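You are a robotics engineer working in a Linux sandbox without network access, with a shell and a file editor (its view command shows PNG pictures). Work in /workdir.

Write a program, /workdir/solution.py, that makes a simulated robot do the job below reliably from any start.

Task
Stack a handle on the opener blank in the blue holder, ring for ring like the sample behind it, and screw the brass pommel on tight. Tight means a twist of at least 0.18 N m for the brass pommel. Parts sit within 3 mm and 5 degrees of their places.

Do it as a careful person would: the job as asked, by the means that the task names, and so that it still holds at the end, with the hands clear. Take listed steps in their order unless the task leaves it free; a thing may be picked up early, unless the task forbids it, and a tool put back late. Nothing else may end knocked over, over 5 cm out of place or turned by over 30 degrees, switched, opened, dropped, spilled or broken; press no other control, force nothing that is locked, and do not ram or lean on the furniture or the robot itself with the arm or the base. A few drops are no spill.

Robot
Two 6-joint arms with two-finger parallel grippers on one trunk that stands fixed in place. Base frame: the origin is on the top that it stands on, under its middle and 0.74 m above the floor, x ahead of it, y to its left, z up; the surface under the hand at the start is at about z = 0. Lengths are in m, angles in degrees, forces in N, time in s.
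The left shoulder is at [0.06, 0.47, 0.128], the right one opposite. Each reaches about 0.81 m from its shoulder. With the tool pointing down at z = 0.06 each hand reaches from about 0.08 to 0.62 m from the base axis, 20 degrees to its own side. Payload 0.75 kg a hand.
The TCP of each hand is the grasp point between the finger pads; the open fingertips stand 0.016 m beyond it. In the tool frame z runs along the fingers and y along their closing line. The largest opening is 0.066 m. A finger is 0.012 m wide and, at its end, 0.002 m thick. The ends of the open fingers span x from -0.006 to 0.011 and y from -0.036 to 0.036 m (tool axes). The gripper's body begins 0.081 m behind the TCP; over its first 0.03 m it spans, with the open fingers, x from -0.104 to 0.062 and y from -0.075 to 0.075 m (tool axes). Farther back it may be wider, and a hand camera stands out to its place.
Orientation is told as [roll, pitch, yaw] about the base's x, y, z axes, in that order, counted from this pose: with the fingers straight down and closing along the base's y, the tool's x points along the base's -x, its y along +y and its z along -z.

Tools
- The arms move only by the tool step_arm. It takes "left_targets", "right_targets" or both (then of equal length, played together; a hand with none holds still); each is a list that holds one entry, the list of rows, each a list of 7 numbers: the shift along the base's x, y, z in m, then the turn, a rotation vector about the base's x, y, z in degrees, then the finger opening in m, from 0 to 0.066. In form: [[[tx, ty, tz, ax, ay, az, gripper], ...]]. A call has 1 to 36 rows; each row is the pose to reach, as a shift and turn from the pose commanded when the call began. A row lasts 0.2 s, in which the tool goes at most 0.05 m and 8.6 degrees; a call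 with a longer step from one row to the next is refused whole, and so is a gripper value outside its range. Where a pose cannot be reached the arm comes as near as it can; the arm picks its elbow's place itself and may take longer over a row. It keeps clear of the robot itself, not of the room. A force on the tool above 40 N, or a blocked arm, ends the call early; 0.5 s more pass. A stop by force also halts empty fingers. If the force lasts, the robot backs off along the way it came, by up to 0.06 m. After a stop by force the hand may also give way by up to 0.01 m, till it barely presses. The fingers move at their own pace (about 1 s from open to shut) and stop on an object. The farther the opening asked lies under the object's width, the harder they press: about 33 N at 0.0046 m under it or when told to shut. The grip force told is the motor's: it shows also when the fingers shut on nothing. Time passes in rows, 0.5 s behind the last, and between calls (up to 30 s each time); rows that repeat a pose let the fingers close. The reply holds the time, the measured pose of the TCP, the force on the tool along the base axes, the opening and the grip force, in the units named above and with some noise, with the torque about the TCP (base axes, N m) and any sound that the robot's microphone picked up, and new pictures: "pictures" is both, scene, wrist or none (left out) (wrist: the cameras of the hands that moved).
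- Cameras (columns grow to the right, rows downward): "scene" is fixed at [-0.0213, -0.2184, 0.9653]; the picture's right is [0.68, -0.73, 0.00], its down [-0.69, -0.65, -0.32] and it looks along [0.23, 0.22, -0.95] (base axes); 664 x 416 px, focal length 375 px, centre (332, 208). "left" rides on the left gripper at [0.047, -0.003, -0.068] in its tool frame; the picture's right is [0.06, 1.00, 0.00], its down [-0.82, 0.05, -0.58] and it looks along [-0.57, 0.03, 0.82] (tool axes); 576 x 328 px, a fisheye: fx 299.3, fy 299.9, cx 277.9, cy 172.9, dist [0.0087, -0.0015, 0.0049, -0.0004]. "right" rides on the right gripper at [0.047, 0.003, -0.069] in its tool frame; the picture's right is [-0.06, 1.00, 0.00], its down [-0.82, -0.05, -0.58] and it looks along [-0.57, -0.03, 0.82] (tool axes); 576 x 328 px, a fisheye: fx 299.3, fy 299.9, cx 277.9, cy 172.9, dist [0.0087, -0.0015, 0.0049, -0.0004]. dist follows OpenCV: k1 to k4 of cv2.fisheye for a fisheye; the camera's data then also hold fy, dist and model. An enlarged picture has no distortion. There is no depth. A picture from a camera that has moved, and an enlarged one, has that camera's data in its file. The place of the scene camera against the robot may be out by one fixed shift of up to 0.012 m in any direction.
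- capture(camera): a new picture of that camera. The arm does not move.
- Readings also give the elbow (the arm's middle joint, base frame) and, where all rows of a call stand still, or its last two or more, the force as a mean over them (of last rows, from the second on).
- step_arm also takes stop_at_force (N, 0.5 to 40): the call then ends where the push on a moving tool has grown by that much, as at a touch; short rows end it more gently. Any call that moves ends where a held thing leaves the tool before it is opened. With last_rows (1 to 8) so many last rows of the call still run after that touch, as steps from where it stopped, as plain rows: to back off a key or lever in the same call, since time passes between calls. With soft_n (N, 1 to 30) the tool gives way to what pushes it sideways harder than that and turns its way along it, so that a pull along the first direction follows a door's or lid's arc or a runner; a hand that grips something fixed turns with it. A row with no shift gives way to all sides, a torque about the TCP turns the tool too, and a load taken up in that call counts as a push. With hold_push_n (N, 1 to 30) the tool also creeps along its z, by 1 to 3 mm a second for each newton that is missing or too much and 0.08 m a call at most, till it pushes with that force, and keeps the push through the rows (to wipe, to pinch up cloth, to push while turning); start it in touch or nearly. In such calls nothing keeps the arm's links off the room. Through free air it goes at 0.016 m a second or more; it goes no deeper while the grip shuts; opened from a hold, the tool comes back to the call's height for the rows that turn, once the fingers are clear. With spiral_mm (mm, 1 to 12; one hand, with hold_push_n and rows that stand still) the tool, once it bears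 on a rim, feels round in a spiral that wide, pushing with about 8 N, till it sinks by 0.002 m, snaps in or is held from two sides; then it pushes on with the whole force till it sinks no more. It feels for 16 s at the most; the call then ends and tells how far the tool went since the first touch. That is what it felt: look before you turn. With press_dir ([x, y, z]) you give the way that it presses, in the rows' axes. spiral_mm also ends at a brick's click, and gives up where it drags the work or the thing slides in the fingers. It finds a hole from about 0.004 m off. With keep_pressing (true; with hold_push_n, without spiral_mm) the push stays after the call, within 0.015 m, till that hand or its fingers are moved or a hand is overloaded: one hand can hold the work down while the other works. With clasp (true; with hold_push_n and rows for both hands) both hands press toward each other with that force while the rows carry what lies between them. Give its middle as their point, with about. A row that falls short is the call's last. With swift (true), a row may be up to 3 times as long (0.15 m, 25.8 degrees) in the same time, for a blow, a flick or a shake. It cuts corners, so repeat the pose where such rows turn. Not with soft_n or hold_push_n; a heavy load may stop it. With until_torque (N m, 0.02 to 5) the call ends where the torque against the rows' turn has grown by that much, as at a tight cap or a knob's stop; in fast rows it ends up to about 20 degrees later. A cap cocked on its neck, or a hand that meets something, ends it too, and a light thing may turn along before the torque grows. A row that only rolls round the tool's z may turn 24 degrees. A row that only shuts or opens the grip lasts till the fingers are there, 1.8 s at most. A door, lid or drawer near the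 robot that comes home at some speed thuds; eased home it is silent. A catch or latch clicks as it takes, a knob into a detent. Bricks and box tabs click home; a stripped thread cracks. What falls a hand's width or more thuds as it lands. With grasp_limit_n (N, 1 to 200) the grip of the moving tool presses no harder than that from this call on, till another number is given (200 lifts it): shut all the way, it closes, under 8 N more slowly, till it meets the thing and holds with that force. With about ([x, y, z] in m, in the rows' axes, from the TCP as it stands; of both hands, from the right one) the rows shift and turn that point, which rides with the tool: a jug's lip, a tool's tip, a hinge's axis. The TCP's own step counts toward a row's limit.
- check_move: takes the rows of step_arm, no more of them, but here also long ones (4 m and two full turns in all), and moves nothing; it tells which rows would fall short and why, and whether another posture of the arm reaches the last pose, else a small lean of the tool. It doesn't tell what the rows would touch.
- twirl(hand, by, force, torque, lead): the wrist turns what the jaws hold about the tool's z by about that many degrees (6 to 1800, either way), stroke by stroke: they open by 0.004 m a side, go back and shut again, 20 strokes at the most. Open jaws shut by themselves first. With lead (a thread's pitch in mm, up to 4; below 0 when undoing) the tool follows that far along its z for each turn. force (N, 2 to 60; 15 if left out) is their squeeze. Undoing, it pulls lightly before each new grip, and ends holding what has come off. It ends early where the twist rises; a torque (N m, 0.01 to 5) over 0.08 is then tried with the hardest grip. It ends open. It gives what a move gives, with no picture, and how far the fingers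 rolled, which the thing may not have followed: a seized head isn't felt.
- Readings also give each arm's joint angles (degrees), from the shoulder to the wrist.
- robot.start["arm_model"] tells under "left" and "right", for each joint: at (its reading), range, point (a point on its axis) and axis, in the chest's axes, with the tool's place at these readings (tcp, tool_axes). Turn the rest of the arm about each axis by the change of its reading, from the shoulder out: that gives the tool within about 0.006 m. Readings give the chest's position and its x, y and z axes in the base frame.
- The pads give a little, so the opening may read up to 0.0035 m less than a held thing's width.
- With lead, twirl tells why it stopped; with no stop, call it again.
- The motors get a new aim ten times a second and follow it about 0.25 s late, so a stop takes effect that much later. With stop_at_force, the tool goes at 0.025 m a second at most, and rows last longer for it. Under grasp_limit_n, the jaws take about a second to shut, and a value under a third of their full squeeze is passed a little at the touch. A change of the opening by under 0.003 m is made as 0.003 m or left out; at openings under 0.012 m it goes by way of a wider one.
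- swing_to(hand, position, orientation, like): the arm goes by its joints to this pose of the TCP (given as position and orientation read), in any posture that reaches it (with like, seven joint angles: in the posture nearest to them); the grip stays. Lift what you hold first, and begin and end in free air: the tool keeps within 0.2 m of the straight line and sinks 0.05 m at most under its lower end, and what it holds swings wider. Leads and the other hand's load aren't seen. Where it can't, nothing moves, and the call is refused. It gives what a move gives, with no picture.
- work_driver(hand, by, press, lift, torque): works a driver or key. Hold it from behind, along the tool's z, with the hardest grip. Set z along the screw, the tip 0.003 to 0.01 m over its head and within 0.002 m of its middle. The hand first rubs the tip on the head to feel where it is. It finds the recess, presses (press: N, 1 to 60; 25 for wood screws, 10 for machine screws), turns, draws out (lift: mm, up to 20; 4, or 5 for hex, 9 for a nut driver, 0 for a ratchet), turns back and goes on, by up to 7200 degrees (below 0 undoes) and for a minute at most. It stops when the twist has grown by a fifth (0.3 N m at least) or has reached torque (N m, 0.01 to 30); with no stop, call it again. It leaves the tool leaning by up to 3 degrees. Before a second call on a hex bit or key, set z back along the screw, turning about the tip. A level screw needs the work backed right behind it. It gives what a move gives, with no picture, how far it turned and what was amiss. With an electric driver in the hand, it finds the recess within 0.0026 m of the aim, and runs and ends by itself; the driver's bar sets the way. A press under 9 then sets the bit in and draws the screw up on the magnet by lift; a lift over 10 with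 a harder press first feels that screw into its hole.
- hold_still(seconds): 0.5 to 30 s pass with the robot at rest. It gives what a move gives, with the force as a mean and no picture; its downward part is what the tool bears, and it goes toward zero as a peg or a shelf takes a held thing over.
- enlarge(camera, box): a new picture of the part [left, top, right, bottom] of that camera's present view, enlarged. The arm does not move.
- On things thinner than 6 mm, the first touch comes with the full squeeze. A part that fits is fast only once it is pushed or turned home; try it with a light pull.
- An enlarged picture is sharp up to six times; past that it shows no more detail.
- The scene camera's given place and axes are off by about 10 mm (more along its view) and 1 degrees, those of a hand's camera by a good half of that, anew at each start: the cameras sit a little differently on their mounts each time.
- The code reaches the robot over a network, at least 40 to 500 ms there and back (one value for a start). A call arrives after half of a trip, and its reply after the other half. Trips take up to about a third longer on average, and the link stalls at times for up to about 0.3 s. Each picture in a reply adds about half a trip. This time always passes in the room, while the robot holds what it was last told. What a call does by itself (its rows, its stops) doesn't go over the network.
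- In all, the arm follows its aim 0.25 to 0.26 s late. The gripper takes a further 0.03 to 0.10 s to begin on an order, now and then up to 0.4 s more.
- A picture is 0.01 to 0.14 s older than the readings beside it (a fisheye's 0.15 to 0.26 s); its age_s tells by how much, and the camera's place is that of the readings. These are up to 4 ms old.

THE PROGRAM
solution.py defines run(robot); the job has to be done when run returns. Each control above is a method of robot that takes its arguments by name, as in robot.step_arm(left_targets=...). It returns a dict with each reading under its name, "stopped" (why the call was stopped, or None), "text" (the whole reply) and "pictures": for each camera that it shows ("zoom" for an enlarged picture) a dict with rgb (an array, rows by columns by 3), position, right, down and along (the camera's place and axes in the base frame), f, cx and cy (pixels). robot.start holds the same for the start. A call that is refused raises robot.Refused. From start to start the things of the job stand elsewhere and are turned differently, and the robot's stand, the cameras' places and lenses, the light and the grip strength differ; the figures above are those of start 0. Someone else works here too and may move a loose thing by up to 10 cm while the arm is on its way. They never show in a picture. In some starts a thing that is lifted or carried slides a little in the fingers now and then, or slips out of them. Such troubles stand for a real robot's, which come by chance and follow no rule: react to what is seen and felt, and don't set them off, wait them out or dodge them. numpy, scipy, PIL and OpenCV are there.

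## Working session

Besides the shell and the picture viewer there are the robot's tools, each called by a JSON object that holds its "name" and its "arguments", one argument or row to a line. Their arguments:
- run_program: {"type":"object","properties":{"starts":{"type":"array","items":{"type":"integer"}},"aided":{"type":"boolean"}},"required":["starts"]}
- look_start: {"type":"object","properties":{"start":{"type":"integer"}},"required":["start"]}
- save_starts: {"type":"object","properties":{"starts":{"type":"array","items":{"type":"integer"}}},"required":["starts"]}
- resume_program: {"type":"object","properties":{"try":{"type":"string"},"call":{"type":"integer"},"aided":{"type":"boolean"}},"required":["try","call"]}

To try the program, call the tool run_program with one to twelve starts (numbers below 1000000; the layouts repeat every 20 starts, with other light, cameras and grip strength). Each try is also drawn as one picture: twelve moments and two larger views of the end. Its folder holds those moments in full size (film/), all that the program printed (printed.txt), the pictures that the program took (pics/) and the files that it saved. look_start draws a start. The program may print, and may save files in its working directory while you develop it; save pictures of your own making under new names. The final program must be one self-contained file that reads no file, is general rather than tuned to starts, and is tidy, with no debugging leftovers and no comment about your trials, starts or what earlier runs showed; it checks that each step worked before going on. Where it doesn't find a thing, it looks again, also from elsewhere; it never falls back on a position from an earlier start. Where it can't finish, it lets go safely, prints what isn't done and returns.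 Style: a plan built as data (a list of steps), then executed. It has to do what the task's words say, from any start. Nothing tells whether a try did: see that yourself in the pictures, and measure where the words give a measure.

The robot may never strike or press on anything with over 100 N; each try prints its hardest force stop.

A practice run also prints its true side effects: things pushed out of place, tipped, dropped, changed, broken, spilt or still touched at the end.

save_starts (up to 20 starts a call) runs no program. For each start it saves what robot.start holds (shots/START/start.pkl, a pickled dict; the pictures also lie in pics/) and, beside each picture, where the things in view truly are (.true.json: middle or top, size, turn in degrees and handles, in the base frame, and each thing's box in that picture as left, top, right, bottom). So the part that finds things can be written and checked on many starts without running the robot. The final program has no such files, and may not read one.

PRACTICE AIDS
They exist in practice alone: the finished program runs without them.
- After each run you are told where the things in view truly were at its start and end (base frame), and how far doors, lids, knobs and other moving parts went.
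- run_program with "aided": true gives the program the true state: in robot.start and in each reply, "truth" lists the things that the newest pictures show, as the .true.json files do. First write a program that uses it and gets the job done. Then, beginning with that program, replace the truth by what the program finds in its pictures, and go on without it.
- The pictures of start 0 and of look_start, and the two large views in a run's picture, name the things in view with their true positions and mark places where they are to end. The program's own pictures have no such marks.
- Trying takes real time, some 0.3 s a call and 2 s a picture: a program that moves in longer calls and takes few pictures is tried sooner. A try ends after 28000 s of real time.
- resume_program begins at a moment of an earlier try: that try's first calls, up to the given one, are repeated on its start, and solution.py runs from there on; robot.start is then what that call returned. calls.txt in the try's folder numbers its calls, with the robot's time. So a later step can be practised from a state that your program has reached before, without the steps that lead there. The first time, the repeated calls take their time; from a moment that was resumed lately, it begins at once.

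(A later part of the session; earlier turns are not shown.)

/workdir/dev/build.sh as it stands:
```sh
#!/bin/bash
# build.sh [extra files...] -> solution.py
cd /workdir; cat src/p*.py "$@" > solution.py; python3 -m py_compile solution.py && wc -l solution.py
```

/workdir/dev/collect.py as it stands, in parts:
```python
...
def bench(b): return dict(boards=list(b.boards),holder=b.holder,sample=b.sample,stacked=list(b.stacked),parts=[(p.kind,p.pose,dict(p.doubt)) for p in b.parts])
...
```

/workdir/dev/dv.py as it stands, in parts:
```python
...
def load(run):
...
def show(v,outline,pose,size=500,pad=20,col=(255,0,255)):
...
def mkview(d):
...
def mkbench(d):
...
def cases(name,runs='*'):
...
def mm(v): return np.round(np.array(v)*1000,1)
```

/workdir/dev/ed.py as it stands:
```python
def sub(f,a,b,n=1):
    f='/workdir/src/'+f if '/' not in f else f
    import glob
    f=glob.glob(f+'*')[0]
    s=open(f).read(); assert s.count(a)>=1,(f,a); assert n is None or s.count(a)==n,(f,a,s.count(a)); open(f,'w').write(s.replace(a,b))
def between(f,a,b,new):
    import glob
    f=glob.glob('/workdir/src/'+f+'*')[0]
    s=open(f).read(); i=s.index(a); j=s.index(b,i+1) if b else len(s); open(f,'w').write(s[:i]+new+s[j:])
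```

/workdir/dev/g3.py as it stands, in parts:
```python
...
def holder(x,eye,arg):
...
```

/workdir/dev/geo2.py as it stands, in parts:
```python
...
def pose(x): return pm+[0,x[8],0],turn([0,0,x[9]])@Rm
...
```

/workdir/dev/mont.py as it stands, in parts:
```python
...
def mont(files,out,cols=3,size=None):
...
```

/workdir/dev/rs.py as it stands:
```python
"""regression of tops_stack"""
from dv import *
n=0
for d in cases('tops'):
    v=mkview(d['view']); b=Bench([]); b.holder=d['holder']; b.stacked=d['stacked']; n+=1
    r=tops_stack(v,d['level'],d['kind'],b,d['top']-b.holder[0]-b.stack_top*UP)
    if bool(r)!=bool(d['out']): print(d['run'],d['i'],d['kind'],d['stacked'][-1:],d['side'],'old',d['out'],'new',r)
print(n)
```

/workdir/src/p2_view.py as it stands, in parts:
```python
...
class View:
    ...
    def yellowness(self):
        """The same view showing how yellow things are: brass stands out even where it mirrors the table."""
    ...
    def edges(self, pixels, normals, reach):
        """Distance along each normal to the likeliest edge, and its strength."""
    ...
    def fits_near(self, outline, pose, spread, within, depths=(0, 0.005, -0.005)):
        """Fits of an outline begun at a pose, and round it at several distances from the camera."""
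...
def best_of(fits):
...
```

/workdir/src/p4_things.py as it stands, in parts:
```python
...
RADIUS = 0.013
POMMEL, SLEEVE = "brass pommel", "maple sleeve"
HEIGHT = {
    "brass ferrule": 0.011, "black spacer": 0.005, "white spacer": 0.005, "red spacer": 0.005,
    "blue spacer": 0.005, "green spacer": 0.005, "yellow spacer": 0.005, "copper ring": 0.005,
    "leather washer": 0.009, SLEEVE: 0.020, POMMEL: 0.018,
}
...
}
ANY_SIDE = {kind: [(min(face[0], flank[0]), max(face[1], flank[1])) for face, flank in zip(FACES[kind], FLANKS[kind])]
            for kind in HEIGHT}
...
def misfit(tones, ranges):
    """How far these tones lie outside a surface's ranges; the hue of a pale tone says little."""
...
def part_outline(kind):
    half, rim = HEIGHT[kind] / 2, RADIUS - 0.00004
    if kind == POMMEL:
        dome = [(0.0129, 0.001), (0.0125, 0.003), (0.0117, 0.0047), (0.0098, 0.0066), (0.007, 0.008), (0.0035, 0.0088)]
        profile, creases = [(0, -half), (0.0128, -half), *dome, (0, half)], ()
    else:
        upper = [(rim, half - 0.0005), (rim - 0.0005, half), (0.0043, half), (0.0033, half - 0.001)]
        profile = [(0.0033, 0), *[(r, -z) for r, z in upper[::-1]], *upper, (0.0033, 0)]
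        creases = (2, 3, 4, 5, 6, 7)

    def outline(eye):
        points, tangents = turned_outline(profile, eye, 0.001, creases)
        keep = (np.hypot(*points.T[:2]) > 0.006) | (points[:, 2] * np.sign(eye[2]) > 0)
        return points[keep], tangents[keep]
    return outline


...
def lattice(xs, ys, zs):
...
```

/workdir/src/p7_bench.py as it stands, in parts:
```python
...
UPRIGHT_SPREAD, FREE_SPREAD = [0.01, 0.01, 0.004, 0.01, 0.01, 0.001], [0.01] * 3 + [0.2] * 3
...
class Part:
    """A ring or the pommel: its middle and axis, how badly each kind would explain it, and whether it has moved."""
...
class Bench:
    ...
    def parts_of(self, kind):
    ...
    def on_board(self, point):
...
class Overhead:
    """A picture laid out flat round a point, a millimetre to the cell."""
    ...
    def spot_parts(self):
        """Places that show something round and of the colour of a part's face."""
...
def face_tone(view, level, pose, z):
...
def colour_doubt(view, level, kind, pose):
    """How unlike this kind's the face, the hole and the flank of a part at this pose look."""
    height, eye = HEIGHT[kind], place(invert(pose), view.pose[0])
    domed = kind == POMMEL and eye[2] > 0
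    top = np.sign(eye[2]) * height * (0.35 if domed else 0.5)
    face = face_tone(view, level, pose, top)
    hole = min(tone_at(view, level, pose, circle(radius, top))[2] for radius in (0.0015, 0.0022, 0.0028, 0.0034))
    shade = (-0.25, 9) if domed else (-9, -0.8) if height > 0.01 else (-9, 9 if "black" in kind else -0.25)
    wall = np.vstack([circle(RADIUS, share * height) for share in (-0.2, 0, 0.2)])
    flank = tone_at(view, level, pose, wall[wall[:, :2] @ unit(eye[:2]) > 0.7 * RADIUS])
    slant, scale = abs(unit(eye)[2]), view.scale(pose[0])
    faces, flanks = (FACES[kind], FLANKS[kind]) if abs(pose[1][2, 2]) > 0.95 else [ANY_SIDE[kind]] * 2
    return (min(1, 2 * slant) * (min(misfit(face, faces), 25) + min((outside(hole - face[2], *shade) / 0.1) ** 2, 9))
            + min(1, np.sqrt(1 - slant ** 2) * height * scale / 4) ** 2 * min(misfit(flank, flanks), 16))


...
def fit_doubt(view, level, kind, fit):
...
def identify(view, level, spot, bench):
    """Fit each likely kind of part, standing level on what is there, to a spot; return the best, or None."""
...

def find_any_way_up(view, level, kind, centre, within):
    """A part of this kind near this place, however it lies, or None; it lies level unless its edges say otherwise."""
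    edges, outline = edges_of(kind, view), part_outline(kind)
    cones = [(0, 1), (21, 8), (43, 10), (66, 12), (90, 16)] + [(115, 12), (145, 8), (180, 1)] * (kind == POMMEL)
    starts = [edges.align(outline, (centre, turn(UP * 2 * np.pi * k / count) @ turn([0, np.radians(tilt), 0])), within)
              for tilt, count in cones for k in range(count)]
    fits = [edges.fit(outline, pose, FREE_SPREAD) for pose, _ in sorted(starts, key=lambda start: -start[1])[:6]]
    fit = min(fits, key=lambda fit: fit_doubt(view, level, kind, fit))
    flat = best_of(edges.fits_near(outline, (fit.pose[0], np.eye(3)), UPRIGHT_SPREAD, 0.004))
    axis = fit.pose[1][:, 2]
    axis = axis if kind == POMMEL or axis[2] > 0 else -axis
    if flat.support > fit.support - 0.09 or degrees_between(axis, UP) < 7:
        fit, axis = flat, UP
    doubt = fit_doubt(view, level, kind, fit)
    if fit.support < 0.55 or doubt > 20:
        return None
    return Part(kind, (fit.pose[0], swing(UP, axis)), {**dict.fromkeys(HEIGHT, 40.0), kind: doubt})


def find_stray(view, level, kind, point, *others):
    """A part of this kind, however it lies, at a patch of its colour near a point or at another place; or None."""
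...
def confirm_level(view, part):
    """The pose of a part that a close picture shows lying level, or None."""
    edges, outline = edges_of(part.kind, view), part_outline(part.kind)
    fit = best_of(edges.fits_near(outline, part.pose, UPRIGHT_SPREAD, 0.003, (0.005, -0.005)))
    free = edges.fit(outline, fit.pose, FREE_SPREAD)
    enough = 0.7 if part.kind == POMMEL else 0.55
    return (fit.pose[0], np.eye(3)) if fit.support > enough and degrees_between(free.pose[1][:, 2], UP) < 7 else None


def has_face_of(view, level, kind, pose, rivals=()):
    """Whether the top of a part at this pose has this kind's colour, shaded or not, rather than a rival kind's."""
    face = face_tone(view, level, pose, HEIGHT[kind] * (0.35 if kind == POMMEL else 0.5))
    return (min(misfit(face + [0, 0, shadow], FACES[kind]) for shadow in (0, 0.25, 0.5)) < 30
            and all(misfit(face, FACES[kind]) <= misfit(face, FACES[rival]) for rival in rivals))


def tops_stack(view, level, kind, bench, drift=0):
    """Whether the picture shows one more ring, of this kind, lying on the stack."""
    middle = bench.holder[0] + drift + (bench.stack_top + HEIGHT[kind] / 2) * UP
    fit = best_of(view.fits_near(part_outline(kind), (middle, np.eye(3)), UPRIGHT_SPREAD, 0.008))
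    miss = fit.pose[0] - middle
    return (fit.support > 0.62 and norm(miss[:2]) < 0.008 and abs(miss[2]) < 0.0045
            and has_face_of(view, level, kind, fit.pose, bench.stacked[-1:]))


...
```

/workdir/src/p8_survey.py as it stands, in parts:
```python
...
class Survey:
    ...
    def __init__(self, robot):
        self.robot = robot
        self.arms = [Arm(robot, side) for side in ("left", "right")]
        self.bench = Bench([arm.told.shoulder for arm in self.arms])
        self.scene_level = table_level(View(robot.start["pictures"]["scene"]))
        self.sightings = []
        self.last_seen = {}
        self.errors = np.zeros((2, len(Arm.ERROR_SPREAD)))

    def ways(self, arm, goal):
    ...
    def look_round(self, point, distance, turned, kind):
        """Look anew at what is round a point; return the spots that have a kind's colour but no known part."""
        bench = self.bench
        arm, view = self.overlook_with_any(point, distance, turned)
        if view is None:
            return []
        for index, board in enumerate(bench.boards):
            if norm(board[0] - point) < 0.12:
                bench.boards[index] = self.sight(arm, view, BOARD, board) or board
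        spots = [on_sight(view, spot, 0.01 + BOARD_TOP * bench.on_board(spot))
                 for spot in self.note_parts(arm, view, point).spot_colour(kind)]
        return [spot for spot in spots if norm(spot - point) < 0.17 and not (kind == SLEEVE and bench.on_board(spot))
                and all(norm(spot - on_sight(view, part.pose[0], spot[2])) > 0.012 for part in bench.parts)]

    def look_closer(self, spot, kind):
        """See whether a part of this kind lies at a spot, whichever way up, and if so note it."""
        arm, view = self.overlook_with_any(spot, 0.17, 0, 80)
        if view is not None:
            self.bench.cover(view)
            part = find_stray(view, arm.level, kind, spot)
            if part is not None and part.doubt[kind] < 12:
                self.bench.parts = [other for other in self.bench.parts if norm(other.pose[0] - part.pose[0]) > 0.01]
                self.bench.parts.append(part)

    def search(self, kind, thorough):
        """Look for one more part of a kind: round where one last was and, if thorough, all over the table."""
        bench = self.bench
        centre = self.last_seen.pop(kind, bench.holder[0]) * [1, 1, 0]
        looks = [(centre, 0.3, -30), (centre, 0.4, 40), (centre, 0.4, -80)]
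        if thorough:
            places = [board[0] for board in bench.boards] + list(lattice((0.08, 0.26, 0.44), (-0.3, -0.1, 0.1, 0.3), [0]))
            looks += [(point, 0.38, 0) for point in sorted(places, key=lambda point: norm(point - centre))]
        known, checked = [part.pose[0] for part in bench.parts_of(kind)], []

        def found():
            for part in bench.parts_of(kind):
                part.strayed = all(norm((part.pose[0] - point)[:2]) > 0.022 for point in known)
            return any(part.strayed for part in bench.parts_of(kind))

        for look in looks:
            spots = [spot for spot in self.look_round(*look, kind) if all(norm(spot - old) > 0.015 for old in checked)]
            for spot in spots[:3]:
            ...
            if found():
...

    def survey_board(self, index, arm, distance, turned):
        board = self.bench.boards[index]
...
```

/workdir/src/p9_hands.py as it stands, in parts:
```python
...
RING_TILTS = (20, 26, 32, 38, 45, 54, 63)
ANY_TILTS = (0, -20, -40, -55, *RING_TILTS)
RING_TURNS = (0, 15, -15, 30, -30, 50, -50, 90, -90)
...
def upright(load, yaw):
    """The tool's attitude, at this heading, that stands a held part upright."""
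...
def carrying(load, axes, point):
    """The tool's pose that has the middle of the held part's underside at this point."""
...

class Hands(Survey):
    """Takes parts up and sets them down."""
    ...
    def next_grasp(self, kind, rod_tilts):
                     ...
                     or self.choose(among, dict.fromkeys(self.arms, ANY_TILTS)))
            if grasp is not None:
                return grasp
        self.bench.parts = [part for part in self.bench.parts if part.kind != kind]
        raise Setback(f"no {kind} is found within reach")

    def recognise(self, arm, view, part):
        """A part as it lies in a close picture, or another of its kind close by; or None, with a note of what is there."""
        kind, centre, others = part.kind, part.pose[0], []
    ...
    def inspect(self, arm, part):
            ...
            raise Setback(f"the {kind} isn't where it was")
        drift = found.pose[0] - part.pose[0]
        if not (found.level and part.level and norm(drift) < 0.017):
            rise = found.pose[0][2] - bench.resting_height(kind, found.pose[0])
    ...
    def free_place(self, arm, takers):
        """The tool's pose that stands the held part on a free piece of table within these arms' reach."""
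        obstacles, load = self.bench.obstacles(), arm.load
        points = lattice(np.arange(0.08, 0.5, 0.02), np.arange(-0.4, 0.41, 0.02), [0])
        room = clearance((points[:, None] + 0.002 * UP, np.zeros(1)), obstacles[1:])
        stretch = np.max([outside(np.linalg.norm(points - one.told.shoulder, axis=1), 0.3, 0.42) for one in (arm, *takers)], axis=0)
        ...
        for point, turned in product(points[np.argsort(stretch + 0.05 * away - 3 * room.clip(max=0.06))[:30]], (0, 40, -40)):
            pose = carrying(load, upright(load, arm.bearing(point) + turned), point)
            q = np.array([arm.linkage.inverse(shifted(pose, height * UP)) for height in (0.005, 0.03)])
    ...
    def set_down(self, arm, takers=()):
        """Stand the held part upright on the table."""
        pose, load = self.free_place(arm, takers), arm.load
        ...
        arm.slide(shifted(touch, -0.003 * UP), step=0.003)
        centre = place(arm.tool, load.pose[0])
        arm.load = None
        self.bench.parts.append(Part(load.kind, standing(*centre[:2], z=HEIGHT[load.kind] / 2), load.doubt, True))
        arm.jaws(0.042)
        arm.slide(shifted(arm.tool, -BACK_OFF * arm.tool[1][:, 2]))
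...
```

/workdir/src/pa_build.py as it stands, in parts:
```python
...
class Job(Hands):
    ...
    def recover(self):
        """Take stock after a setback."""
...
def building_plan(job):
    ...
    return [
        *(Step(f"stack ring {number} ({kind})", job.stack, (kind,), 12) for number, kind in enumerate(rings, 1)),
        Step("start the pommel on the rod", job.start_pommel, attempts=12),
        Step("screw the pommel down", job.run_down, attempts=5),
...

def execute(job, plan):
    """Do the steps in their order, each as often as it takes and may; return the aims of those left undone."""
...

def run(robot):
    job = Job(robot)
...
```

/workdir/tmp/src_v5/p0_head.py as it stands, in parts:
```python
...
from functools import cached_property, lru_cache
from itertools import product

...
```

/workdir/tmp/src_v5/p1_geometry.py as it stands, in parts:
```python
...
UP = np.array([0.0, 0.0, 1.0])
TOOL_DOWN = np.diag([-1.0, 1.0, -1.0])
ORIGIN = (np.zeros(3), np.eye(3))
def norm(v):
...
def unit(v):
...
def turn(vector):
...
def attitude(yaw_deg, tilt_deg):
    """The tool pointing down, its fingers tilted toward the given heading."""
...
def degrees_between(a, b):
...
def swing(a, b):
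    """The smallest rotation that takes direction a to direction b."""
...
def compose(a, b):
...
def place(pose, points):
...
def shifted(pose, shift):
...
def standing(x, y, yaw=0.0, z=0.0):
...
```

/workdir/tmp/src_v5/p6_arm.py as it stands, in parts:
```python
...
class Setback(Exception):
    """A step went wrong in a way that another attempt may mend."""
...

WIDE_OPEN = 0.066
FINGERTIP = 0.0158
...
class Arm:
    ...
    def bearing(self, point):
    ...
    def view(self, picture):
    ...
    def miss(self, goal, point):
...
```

View /workdir/tmp/m.png

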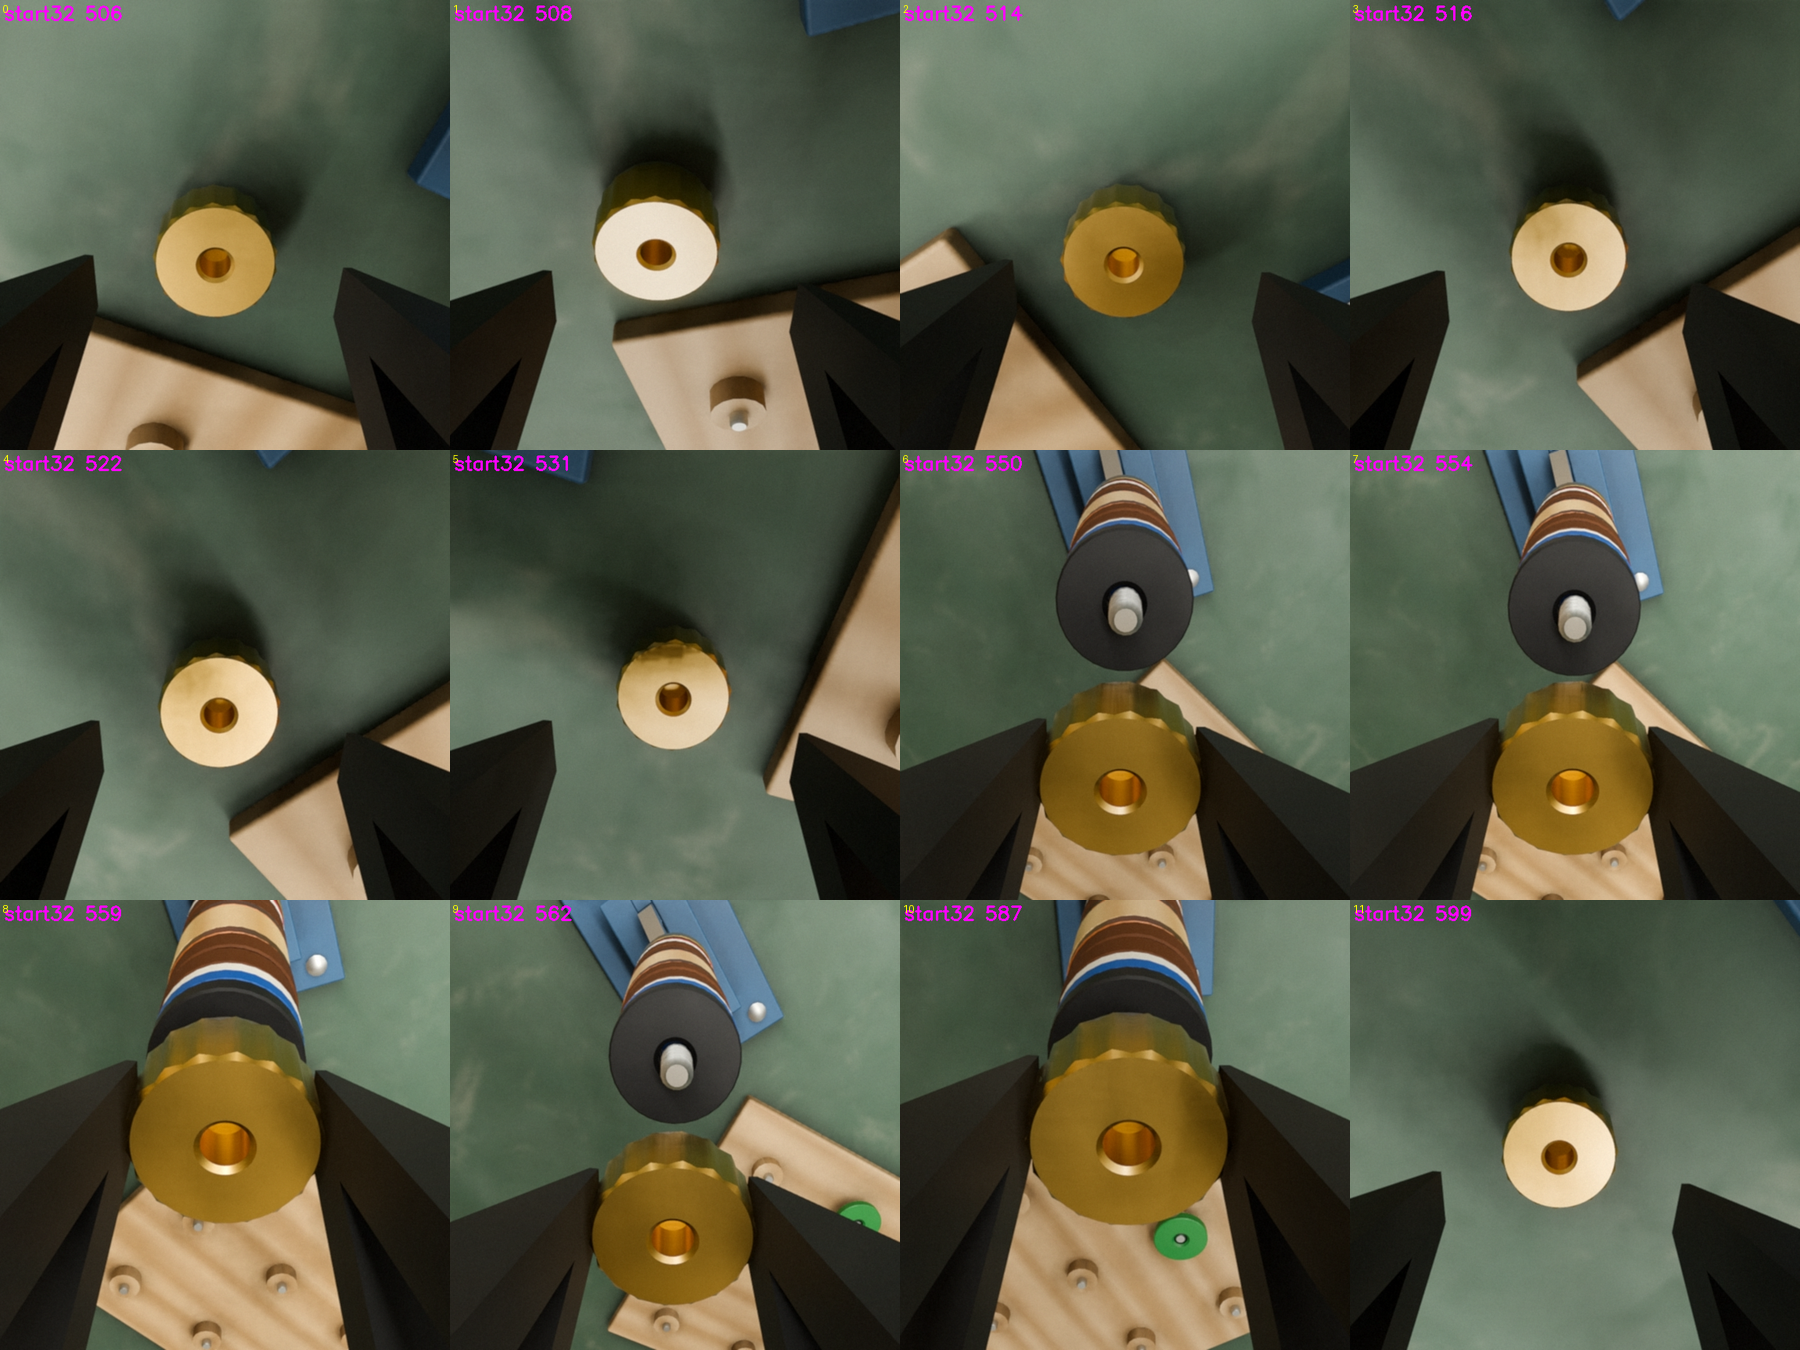

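```bash
cd /workdir/dev; python3 - <<'E'
from ed import *
sub('p7',"fit.pose, bench.stacked[-1:]))","fit.pose, bench.stacked[-1:] if HEIGHT[kind] < 0.006 else ()))")
sub('p4',"""        profile, creases = [(0, -half), (0.0128, -half), *dome, (0, half)], ()
""","""        profile, creases = [(0.003, 0.001 - half), (0.004, -half), (0.0128, -half), *dome, (0, half)], (1, 2)
""")
E
python3 rs.py
cat > d1.py <<'E'
from dv import *
ims=[]
INV=turn([0,np.pi,0])
for d in cases('inspect'):
    if d['kind']!=POMMEL: continue
    v=mkview(d['view']); e=v.yellowness; ol=part_outline(POMMEL); c=(d['out'] or d['pose'])[0]
    up=best_of(e.fits_near(ol,(c,np.eye(3)),UPRIGHT_SPREAD,.008)); dn=best_of(e.fits_near(ol,(c,INV),UPRIGHT_SPREAD,.008))
    dn2=best_of(v.fits_near(ol,(c,INV),UPRIGHT_SPREAD,.008))
    inv=d['run']=='029_start32' and d['i']>504
    print(d['run'],d['i'],'INV' if inv else '   ','up %.2f dn %.2f rgb-dn %.2f'%(up.support,dn.support,dn2.support),'doubts %.1f %.1f'%(colour_doubt(v,d['level'],POMMEL,up.pose),colour_doubt(v,d['level'],POMMEL,dn.pose)),mm(dn.pose[0])[2])
    if inv: ims.append(show(v,ol,dn.pose,300,40))
mont(ims,'/workdir/tmp/m.png',6)
E
python3 d1.py
```

```text
029_start29 187 maple sleeve ['copper ring'] True old True new False
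029_start29 206 copper ring ['maple sleeve'] False old True new False
159
018_start1 306     up 0.80 dn 0.40 rgb-dn 0.52 doubts 0.1 9.0 20.7
018_start1 318     up 0.76 dn 0.42 rgb-dn 0.59 doubts 0.0 15.3 10.0
018_start3 264     up 0.77 dn 0.47 rgb-dn 0.54 doubts 0.0 12.8 2.7
026_start20 267     up 0.58 dn 0.31 rgb-dn 0.50 doubts 0.0 9.0 17.3
026_start20 269     up 0.64 dn 0.32 rgb-dn 0.47 doubts 0.0 9.0 14.1
026_start24 273     up 0.76 dn 0.53 rgb-dn 0.58 doubts 0.2 9.6 10.3
026_start24 285     up 0.00 dn 0.00 rgb-dn 0.42 doubts 41.0 50.0 4.6
026_start24 291     up 0.77 dn 0.52 rgb-dn 0.63 doubts 0.0 12.8 4.3
026_start27 256     up 0.82 dn 0.48 rgb-dn 0.50 doubts 0.0 9.9 0.7
026_start27 268     up 0.74 dn 0.39 rgb-dn 0.56 doubts 0.0 19.3 8.5
026_start27 270     up 0.54 dn 0.40 rgb-dn 0.57 doubts 0.0 23.7 8.9
026_start27 276     up 0.74 dn 0.43 rgb-dn 0.56 doubts 0.6 16.3 8.2
026_start27 278     up 0.74 dn 0.37 rgb-dn 0.52 doubts 0.0 21.1 7.9
026_start27 280     up 0.70 dn 0.42 rgb-dn 0.55 doubts 0.0 9.0 4.3
026_start27 282     up 0.77 dn 0.39 rgb-dn 0.52 doubts 0.0 25.0 8.3
026_start27 284     up 0.74 dn 0.50 rgb-dn 0.59 doubts 16.0 25.0 7.0
026_start27 286     up 0.75 dn 0.41 rgb-dn 0.56 doubts 0.0 25.0 8.0
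026_start27 292     up 0.10 dn 0.07 rgb-dn 0.34 doubts 8.0 23.9 14.3
026_start27 298     up 0.77 dn 0.39 rgb-dn 0.46 doubts 0.0 18.0 7.9
026_start34 302     up 0.54 dn 0.34 rgb-dn 0.44 doubts 0.0 9.7 17.9
026_start34 304     up 0.58 dn 0.40 rgb-dn 0.46 doubts 0.0 9.0 17.9
026_start34 316     up 0.77 dn 0.45 rgb-dn 0.55 doubts 0.0 9.3 9.9
028_start22 280     up 0.73 dn 0.41 rgb-dn 0.57 doubts 0.0 9.0 10.6
028_start22 282     up 0.79 dn 0.43 rgb-dn 0.55 doubts 0.0 9.3 11.0
028_start25 298     up 0.81 dn 0.44 rgb-dn 0.52 doubts 0.0 9.0 11.1
028_start25 300     up 0.79 dn 0.43 rgb-dn 0.55 doubts 0.0 9.8 10.8
028_start26 301     up 0.59 dn 0.39 rgb-dn 0.45 doubts 0.0 9.0 13.1
028_start26 303     up 0.61 dn 0.35 rgb-dn 0.42 doubts 0.0 9.3 13.9
028_start28 293     up 0.74 dn 0.41 rgb-dn 0.48 doubts 0.0 12.6 3.5
028_start28 296     up 0.76 dn 0.41 rgb-dn 0.53 doubts 0.0 9.0 -1.2
029_start32 478     up 0.79 dn 0.41 rgb-dn 0.57 doubts 0.0 9.0 10.1
029_start32 480     up 0.80 dn 0.43 rgb-dn 0.58 doubts 0.0 9.0 10.4
029_start32 493     up 0.81 dn 0.46 rgb-dn 0.61 doubts 0.0 9.0 11.6
029_start32 495     up 0.72 dn 0.43 rgb-dn 0.59 doubts 0.0 9.0 12.2
029_start32 506 INV up 0.73 dn 0.77 rgb-dn 0.71 doubts 4.2 12.0 8.1
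029_start32 508 INV up 0.71 dn 0.76 rgb-dn 0.75 doubts 34.0 32.6 9.0
029_start32 514 INV up 0.67 dn 0.65 rgb-dn 0.71 doubts 1.5 25.0 9.4
029_start32 516 INV up 0.76 dn 0.84 rgb-dn 0.73 doubts 31.2 25.1 7.1
029_start32 522 INV up 0.75 dn 0.84 rgb-dn 0.72 doubts 23.2 25.0 8.0
029_start32 528 INV up 0.70 dn 0.68 rgb-dn 0.67 doubts 10.2 25.0 10.1
029_start32 531 INV up 0.78 dn 0.79 rgb-dn 0.73 doubts 25.4 23.2 7.7
029_start32 539 INV up 0.78 dn 0.76 rgb-dn 0.72 doubts 13.3 16.0 9.4
029_start32 541 INV up 0.74 dn 0.71 rgb-dn 0.66 doubts 8.1 14.8 10.6
029_start32 569 INV up 0.74 dn 0.77 rgb-dn 0.71 doubts 1.9 25.2 8.4
029_start32 571 INV up 0.71 dn 0.83 rgb-dn 0.73 doubts 15.5 20.1 7.7
029_start32 597 INV up 0.77 dn 0.76 rgb-dn 0.73 doubts 3.6 23.5 8.4
029_start32 599 INV up 0.68 dn 0.84 rgb-dn 0.73 doubts 23.5 28.9 7.3
```

View /workdir/tmp/m.png

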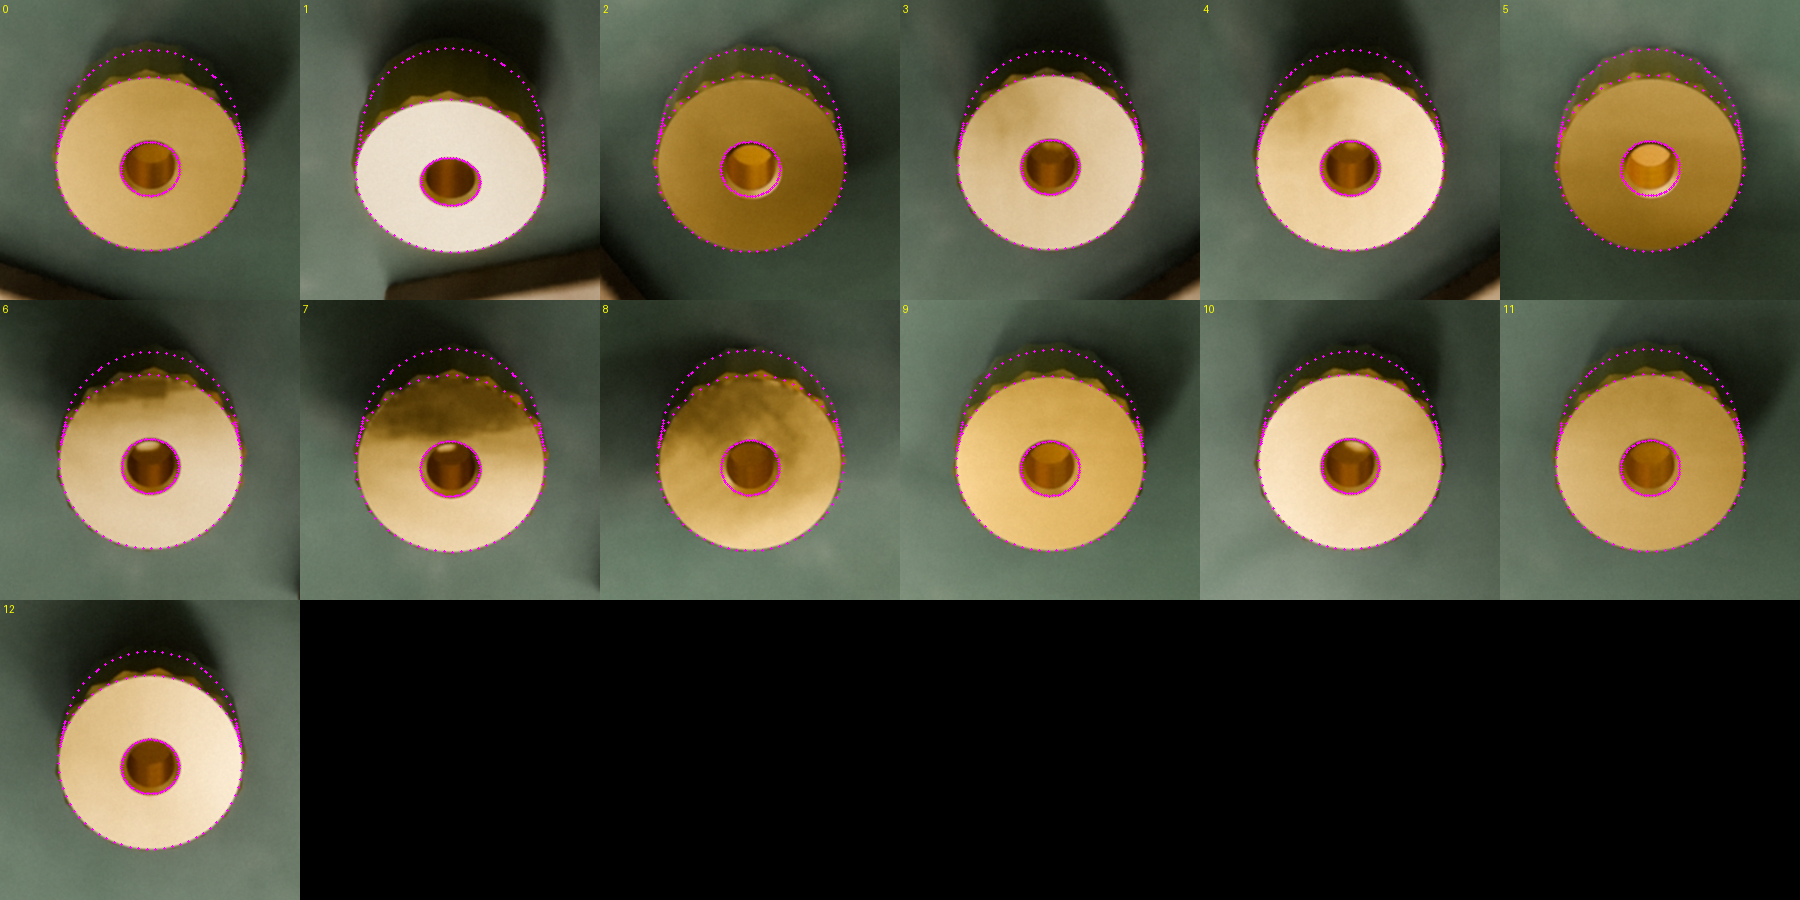

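```bash
cd /workdir/dev; python3 - <<'E'
from ed import *
sub('p4',"(0.003, 0.001 - half), (0.004, -half),","(0.003, 0.001 - half), (0.0038, -half),")
sub('p4',"ANY_SIDE = {","POMMEL_BASE = ((33, 42), (0.05, 0.95), (0.1, 0.85))\nANY_SIDE = {")
sub('p7',"""    domed = kind == POMMEL and eye[2] > 0
    top = np.sign(eye[2]) * height * (0.35 if domed else 0.5)
    face = face_tone(view, level, pose, top)
""","""    domed = kind == POMMEL and eye[2] > 0
    top = np.sign(eye[2]) * height * (0.35 if domed else 0.5)
    face = face_tone(view, level, pose, top)
    if kind == POMMEL and unit(eye)[2] < -0.5:
        return 2 + min(misfit(face, POMMEL_BASE), 25)
""")
sub('p7',"def has_face_of(",'''def check_way_up(view, pommel):
    """The pommel as it was found, or standing on its dome if a close picture shows its hole."""
    fit = best_of(view.yellowness.fits_near(part_outline(POMMEL), (pommel.pose[0], TOOL_DOWN), UPRIGHT_SPREAD, 0.008))
    upturned = fit.support > 0.6 and not 7 < degrees_between(pommel.axis, -UP) < 100
    return replace(pommel, pose=(fit.pose[0], TOOL_DOWN)) if upturned else pommel


def has_face_of(''')
sub('p9',"""        drift = found.pose[0] - part.pose[0]
""","""        if kind == POMMEL:
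            found = check_way_up(view, found)
        drift = found.pose[0] - part.pose[0]
""")
sub('p9',"ANY_TILTS = (0, -20, -40, -55, *RING_TILTS)","ANY_TILTS = (0, -20, -40, -55, *RING_TILTS, 130, -130)")
sub('p9',"class Hands(Survey):",'''def resting(load, yaw):
    """The tool's pose that has the held part rest on the origin: upright or, if it is held upside down, on its side."""
    if load.axis[2] < 0:
        return carrying(load, upright(load, yaw), ORIGIN[0])
    axis = attitude(yaw, 0) @ load.axis
    axes = swing(axis, axis * [1, 1, 0]) @ attitude(yaw, 0)
    return RADIUS * UP - axes @ load.pose[0], axes


class Hands(Survey):''')
sub('p9',"that stands the held part on a free piece","that rests the held part on a free piece")
sub('p9',"""        points = lattice(np.arange(0.08, 0.5, 0.02), np.arange(-0.4, 0.41, 0.02), [0])
""","""        points = self.bench.holder[0] + lattice(np.arange(-0.26, 0.27, 0.02), np.arange(-0.3, 0.31, 0.02), [0])
""")
sub('p9',"pose = carrying(load, upright(load, arm.bearing(point) + turned), point)","pose = shifted(resting(load, arm.bearing(point) + turned), point)")
sub('p9','"""Stand the held part upright on the table."""','"""Put the held part on the table, as nearly upright as the hand can."""')
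sub('p9',"""        centre = place(arm.tool, load.pose[0])
        arm.load = None
        self.bench.parts.append(Part(load.kind, standing(*centre[:2], z=HEIGHT[load.kind] / 2), load.doubt, True))
""","""        lies = shifted(compose(pose, load.pose), arm.miss(pose, load.pose[0]) * [1, 1, 0])
        self.bench.parts.append(Part(load.kind, lies, load.doubt, strayed=True))
        arm.load = None
""")
sub('p6','WIDE_OPEN = 0.066','''class Impasse(Setback):
    """Further attempts would be in vain."""


WIDE_OPEN = 0.066''')
between('p8',"        return [spot for spot in spots if norm(spot - point) < 0.17","    def look_closer","""        return [spot for spot in spots if norm(spot - point) < 0.17 and not (kind == SLEEVE and bench.on_board(spot))]

""")
sub('p8',"return the spots that have a kind's colour but no known part.","return the spots that have a kind's colour.")
between('p8',"        known, checked = [part.pose[0]","    def survey_board",'''        known = [part.pose[0] for part in bench.parts_of(kind)]
        checked = [] if self.vain_searches else [part.pose[0] for part in bench.parts]

        def among(point, points, within):
            return any(norm((point - other)[:2]) < within for other in points)

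        def found():
            for part in bench.parts_of(kind):
                part.strayed = not among(part.pose[0], known, 0.022)
            return any(part.strayed for part in bench.parts_of(kind))

        for look in looks:
            for spot in [spot for spot in self.look_round(*look, kind) if not among(spot, checked, 0.014)][:3]:
                if not found():
                    checked.append(spot)
                    self.look_closer(spot, kind)
            if found():
                return

''')
sub('p8',"        self.last_seen = {}\n","        self.last_seen = {}\n        self.vain_searches = 0\n")
sub('p9',"""            if grasp is not None:
                return grasp
        self.bench.parts = [part for part in self.bench.parts if part.kind != kind]
        raise Setback(f"no {kind} is found within reach")
""","""            if grasp is not None:
                self.vain_searches = 0
                return grasp
        self.bench.parts = [part for part in self.bench.parts if part.kind != kind]
        self.vain_searches += 1
        raise (Setback if self.vain_searches < 5 else Impasse)(f"no {kind} is found within reach")
""")
between('pa',"def execute(job, plan):","def run(robot):",'''def attempt(job, step):
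    """Try a step as often as it takes and may; tell whether it is done."""
    for _ in range(step.attempts):
        try:
            step.action(*step.arguments)
            return True
        except (Setback, job.robot.Refused, ValueError, cv2.error) as setback:
            print(f"{step.aim}: {setback}")
            job.recover()
            if isinstance(setback, Impasse):
                break
    return False


def execute(job, plan):
    """Do the steps in their order; return the aims of those left undone."""
    return [step.aim for step in dropwhile(lambda step: attempt(job, step), plan)]


''')
sub('p0',"from itertools import product","from itertools import dropwhile, product")
sub('pa',"(kind,), 12)","(kind,), 20)")
sub('pa',"attempts=12)","attempts=20)")
E
grep -n "spots = \[on_sight" -A3 ../src/p8*; python3 ri.py '02[89]*' | cut -c1-150
```

```text
208:        spots = [on_sight(view, spot, 0.01 + BOARD_TOP * bench.on_board(spot))
209-                 for spot in self.note_parts(arm, view, point).spot_colour(kind)]
210-        return [spot for spot in spots if norm(spot - point) < 0.17 and not (kind == SLEEVE and bench.on_board(spot))]
211-
0 028_start22 280 brass pommel old [ 163.8 -253.8   16.9] t0 new [ 163.8 -253.8   16.9] t0
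1 028_start22 282 brass pommel old [ 163.5 -254.    17.3] t0 new [ 163.5 -254.    17.3] t0
2 028_start25 157 maple sleeve old None new [312.  -15.8  10.1] t0
3 028_start25 161 maple sleeve old None new [311.9 -15.6   9.6] t0
4 028_start25 298 brass pommel old [ 268.1 -185.3   17.3] t0 new [ 268.1 -185.3   17.3] t0
5 028_start25 300 brass pommel old [ 267.5 -185.2   17.3] t0 new [ 267.5 -185.2   17.3] t0
6 028_start26 301 brass pommel old [ 155.8 -191.3   18.9] t19 new [ 155.8 -191.3   18.9] t19
7 028_start26 303 brass pommel old [ 155.8 -191.9   19.9] t25 new [ 155.8 -191.9   19.9] t25
8 028_start28 293 brass pommel old [ 262.1 -293.7    9.7] t0 new [ 262.1 -293.7    9.7] t0
9 028_start28 296 brass pommel old [ 263.4 -294.8    9.1] t0 new [ 263.4 -294.8    9.1] t0
10 029_start32 478 brass pommel old [ 308.5 -162.8   17. ] t0 new [ 308.5 -162.8   17. ] t0
11 029_start32 480 brass pommel old [ 308.2 -162.8   17.3] t0 new [ 308.2 -162.8   17.3] t0
12 029_start32 493 brass pommel old [ 310.3 -162.4   17.7] t0 new [ 310.3 -162.4   17.7] t0
13 029_start32 495 brass pommel old [ 311.6 -163.1   18.1] t0 new [ 311.6 -163.1   18.1] t0
14 029_start32 506 brass pommel old [233.6 -31.8   7.8] t36 new [231.  -28.6   9.4] t180
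15 029_start32 508 brass pommel old None new None
16 029_start32 514 brass pommel old [230.9 -27.6  16.4] t0 new [230.9 -27.7   9.9] t180
17 029_start32 516 brass pommel old None new None
18 029_start32 522 brass pommel old None new None
19 029_start32 528 brass pommel old [231.  -27.4  16.9] t0 new [230.9 -27.4  10.2] t180
20 029_start32 531 brass pommel old None new None
21 029_start32 539 brass pommel old [230.1 -27.   15.7] t0 new [230.  -27.2   9.1] t180
22 029_start32 541 brass pommel old [231.1 -27.4  17.6] t0 new [230.7 -27.4  10.2] t180
23 029_start32 569 brass pommel old [200.2  99.1  16.9] t0 new [200.1  99.3  10.9] t180
24 029_start32 571 brass pommel old [199.4  97.5  13.6] t0 new [199.5  97.8   7.7] t180
25 029_start32 597 brass pommel old [201.9  92.3  16.7] t0 new [201.8  92.4  10.4] t180
26 029_start32 599 brass pommel old None new None
225 46.4508740901947
```

```bash
cd /workdir/dev; cat > d1.py <<'E'
from dv import *
for d in cases('inspect','029_start32'):
    if d['i'] not in (508,516,522,531,599): continue
    v=mkview(d['view']); b=mkbench(d['bench']); c=d['pose'][0]; lv=d['level']
    sp=Overhead(v,lv,np.r_[c[:2],.018],.05).spot_parts()
    o=[identify(v,lv,s,b) for s in sp[:2]]
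    f=find_stray(v,lv,POMMEL,c,c)
    e=v.yellowness; ol=part_outline(POMMEL); dn=best_of(e.fits_near(ol,(c,TOOL_DOWN),UPRIGHT_SPREAD,.008))
    print(d['i'],[x and (x.kind,round(x.doubt[x.kind],1)) for x in o],f and (mm(f.pose[0]),f.axis.round(2),round(f.doubt[POMMEL],1)),'dn',dn.support,fit_doubt(v,lv,POMMEL,dn))
E
python3 d1.py
```

```text
508 [None, None] None dn 0.7368067070664984 4.495798788005046
516 [None, None] None dn 0.7228678114312669 4.913965657061992
522 [None, None] None dn 0.7169167715609931 5.092496853170205
531 [None, None] None dn 0.681003374387937 6.169898768361888
599 [None] None dn 0.7514232773431199 4.057301679706402
```

```bash
cd /workdir/dev; python3 - <<'E'
from ed import *
between('p7','def check_way_up(','def has_face_of(','')
sub('p9',"""        if kind == POMMEL:
            found = check_way_up(view, found)
""","")
sub('p7',"def find_any_way_up(",'''def upturned(view, kind, centre):
    """The fit of a pommel that stands on its dome near this place, or None."""
    if kind != POMMEL:
        return None
    fit = best_of(view.yellowness.fits_near(part_outline(kind), (centre, TOOL_DOWN), UPRIGHT_SPREAD, 0.008))
    return fit if fit.support > 0.6 else None


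def find_any_way_up(''')
between('p7',"    flat = best_of(edges.fits_near(outline, (fit.pose[0], np.eye(3))","    doubt = fit_doubt(view, level, kind, fit)\n    if fit.support < 0.55","""    axis = fit.pose[1][:, 2]
    axis = axis if kind == POMMEL or axis[2] > 0 else -axis
    over = upturned(view, kind, fit.pose[0])
    flat = over or best_of(edges.fits_near(outline, (fit.pose[0], np.eye(3)), UPRIGHT_SPREAD, 0.004))
    up = -UP if over else UP
    if flat.support > fit.support - 0.09 or degrees_between(axis, up) < 7 or over and axis[2] > 0:
        fit, axis = flat, up
""")
sub('p7',"""    return (fit.pose[0], np.eye(3)) if fit.support > enough and degrees_between(free.pose[1][:, 2], UP) < 7 else None
""","""    if fit.support < enough or degrees_between(free.pose[1][:, 2], UP) > 7 or upturned(view, part.kind, fit.pose[0]):
        return None
    return fit.pose[0], np.eye(3)
""")
E
python3 ri.py '029*' | cut -c1-150 &  python3 ri.py '02[68]*' | cut -c1-150 > /workdir/tmp/ri3.txt; wait; cat /workdir/tmp/ri3.txt
```

```text
0 029_start32 478 brass pommel old [ 308.5 -162.8   17. ] t0 new [ 308.5 -162.8   17. ] t0
1 029_start32 480 brass pommel old [ 308.2 -162.8   17.3] t0 new [ 308.2 -162.8   17.3] t0
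2 029_start32 493 brass pommel old [ 310.3 -162.4   17.7] t0 new [ 310.3 -162.4   17.7] t0
3 029_start32 495 brass pommel old [ 311.6 -163.1   18.1] t0 new [ 311.6 -163.1   18.1] t0
4 029_start32 506 brass pommel old [233.6 -31.8   7.8] t36 new [231.  -28.6   9.4] t180
5 029_start32 508 brass pommel old None new [230.3 -29.1   9.1] t180
6 029_start32 514 brass pommel old [230.9 -27.6  16.4] t0 new [230.9 -27.7   9.9] t180
7 029_start32 516 brass pommel old None new [229.8 -28.4   7.1] t180
8 029_start32 522 brass pommel old None new [229.8 -28.3   8. ] t180
9 029_start32 528 brass pommel old [231.  -27.4  16.9] t0 new [230.9 -27.4  10.1] t180
10 029_start32 531 brass pommel old None new [229.5 -27.7   7.6] t180
11 029_start32 539 brass pommel old [230.1 -27.   15.7] t0 new [229.9 -27.2   8.9] t180
12 029_start32 541 brass pommel old [231.1 -27.4  17.6] t0 new [230.4 -27.4   9.8] t180
13 029_start32 569 brass pommel old [200.2  99.1  16.9] t0 new [200.1  99.2  10.8] t180
14 029_start32 571 brass pommel old [199.4  97.5  13.6] t0 new [199.5  97.8   7.7] t180
15 029_start32 597 brass pommel old [201.9  92.3  16.7] t0 new [201.8  92.3  10.3] t180
16 029_start32 599 brass pommel old None new [200.5  91.8   7.3] t180
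100 31.169901132583618
0 026_start20 267 brass pommel old [ 153.  -232.6   21.4] t15 new [ 153.5 -231.6   19.1] t17
1 026_start20 269 brass pommel old [ 152.7 -232.6   22.4] t23 new [ 153.4 -232.    21.3] t24
2 026_start24 141 maple sleeve old None new [466.6 155.5  13.9] t0
3 026_start24 273 brass pommel old [ 306.  -262.5   17.7] t0 new [ 306.2 -262.2   16.4] t0
4 026_start24 285 brass pommel old None new None
5 026_start24 291 brass pommel old [175.4  59.8   7.9] t8 new [174.7  61.6  10.7] t0
6 026_start27 256 brass pommel old [ 240.7 -228.9    9. ] t0 new [ 240.4 -228.1    6.7] t0
7 026_start27 268 brass pommel old [138.6  -6.3   4.5] t24 new [137.8  -0.7  15.1] t0
8 026_start27 270 brass pommel old [143.7  -4.3   2.3] t36 new [138.   -0.4  15.4] t0
9 026_start27 276 brass pommel old [139.    2.4  14.9] t62 new [137.9  -0.9  15.4] t0
10 026_start27 278 brass pommel old [139.4  -3.9  10.6] t16 new [137.6  -0.4  14.8] t0
11 026_start27 280 brass pommel old [141.4  -3.    6.6] t28 new [137.6  -0.1  15.5] t0
12 026_start27 282 brass pommel old [139.2  -3.9  10.8] t11 new [137.9  -0.6  15. ] t0
13 026_start27 284 brass pommel old [137.9  -0.3  14. ] t0 new [138.1  -0.5  12.4] t0
14 026_start27 286 brass pommel old [138.6  -5.9   5.5] t23 new [138.3  -0.9  15. ] t0
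15 026_start27 292 brass pommel old None new None
16 026_start27 298 brass pommel old [137.7  -0.5  15.5] t0 new [137.7  -0.9  14.6] t0
17 026_start34 145 maple sleeve old [162.1 152.7  29. ] t43 new None
18 026_start34 149 maple sleeve old [179.9 149.3  13.4] t90 new None
19 026_start34 154 maple sleeve old [ 149.2 -102.    10. ] t87 new None
20 026_start34 156 maple sleeve old [282.7 -66.4  26.8] t86 new None
21 026_start34 159 maple sleeve old None new [293.5 -70.8  25.9] t67
22 026_start34 302 brass pommel old [ 237.  -138.6   23.9] t19 new [ 237.4 -138.    21.9] t24
23 026_start34 304 brass pommel old [ 237.2 -138.7   24. ] t19 new [ 237.5 -138.1   22.3] t25
24 026_start34 316 brass pommel old [122.5  -0.7  10.8] t0 new [120.3   2.   16.3] t0
25 028_start22 280 brass pommel old [ 163.8 -253.8   16.9] t0 new [ 163.8 -253.8   16.9] t0
26 028_start22 282 brass pommel old [ 163.5 -254.    17.3] t0 new [ 163.5 -254.    17.3] t0
27 028_start25 157 maple sleeve old None new [312.  -15.8  10.1] t0
28 028_start25 161 maple sleeve old None new [311.9 -15.6   9.6] t0
29 028_start25 298 brass pommel old [ 268.1 -185.3   17.3] t0 new [ 268.1 -185.3   17.3] t0
30 028_start25 300 brass pommel old [ 267.5 -185.2   17.3] t0 new [ 267.5 -185.2   17.3] t0
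31 028_start26 301 brass pommel old [ 155.8 -191.3   18.9] t19 new [ 155.8 -191.3   18.9] t19
32 028_start26 303 brass pommel old [ 155.8 -191.9   19.9] t25 new [ 155.8 -191.9   19.9] t25
33 028_start28 293 brass pommel old [ 262.1 -293.7    9.7] t0 new [ 262.1 -293.7    9.7] t0
34 028_start28 296 brass pommel old [ 263.4 -294.8    9.1] t0 new [ 263.4 -294.8    9.1] t0
212 46.95345878601074
```

```bash
cd /workdir; dev/build.sh dev/rec.py
```

```text
2169 solution.py
```

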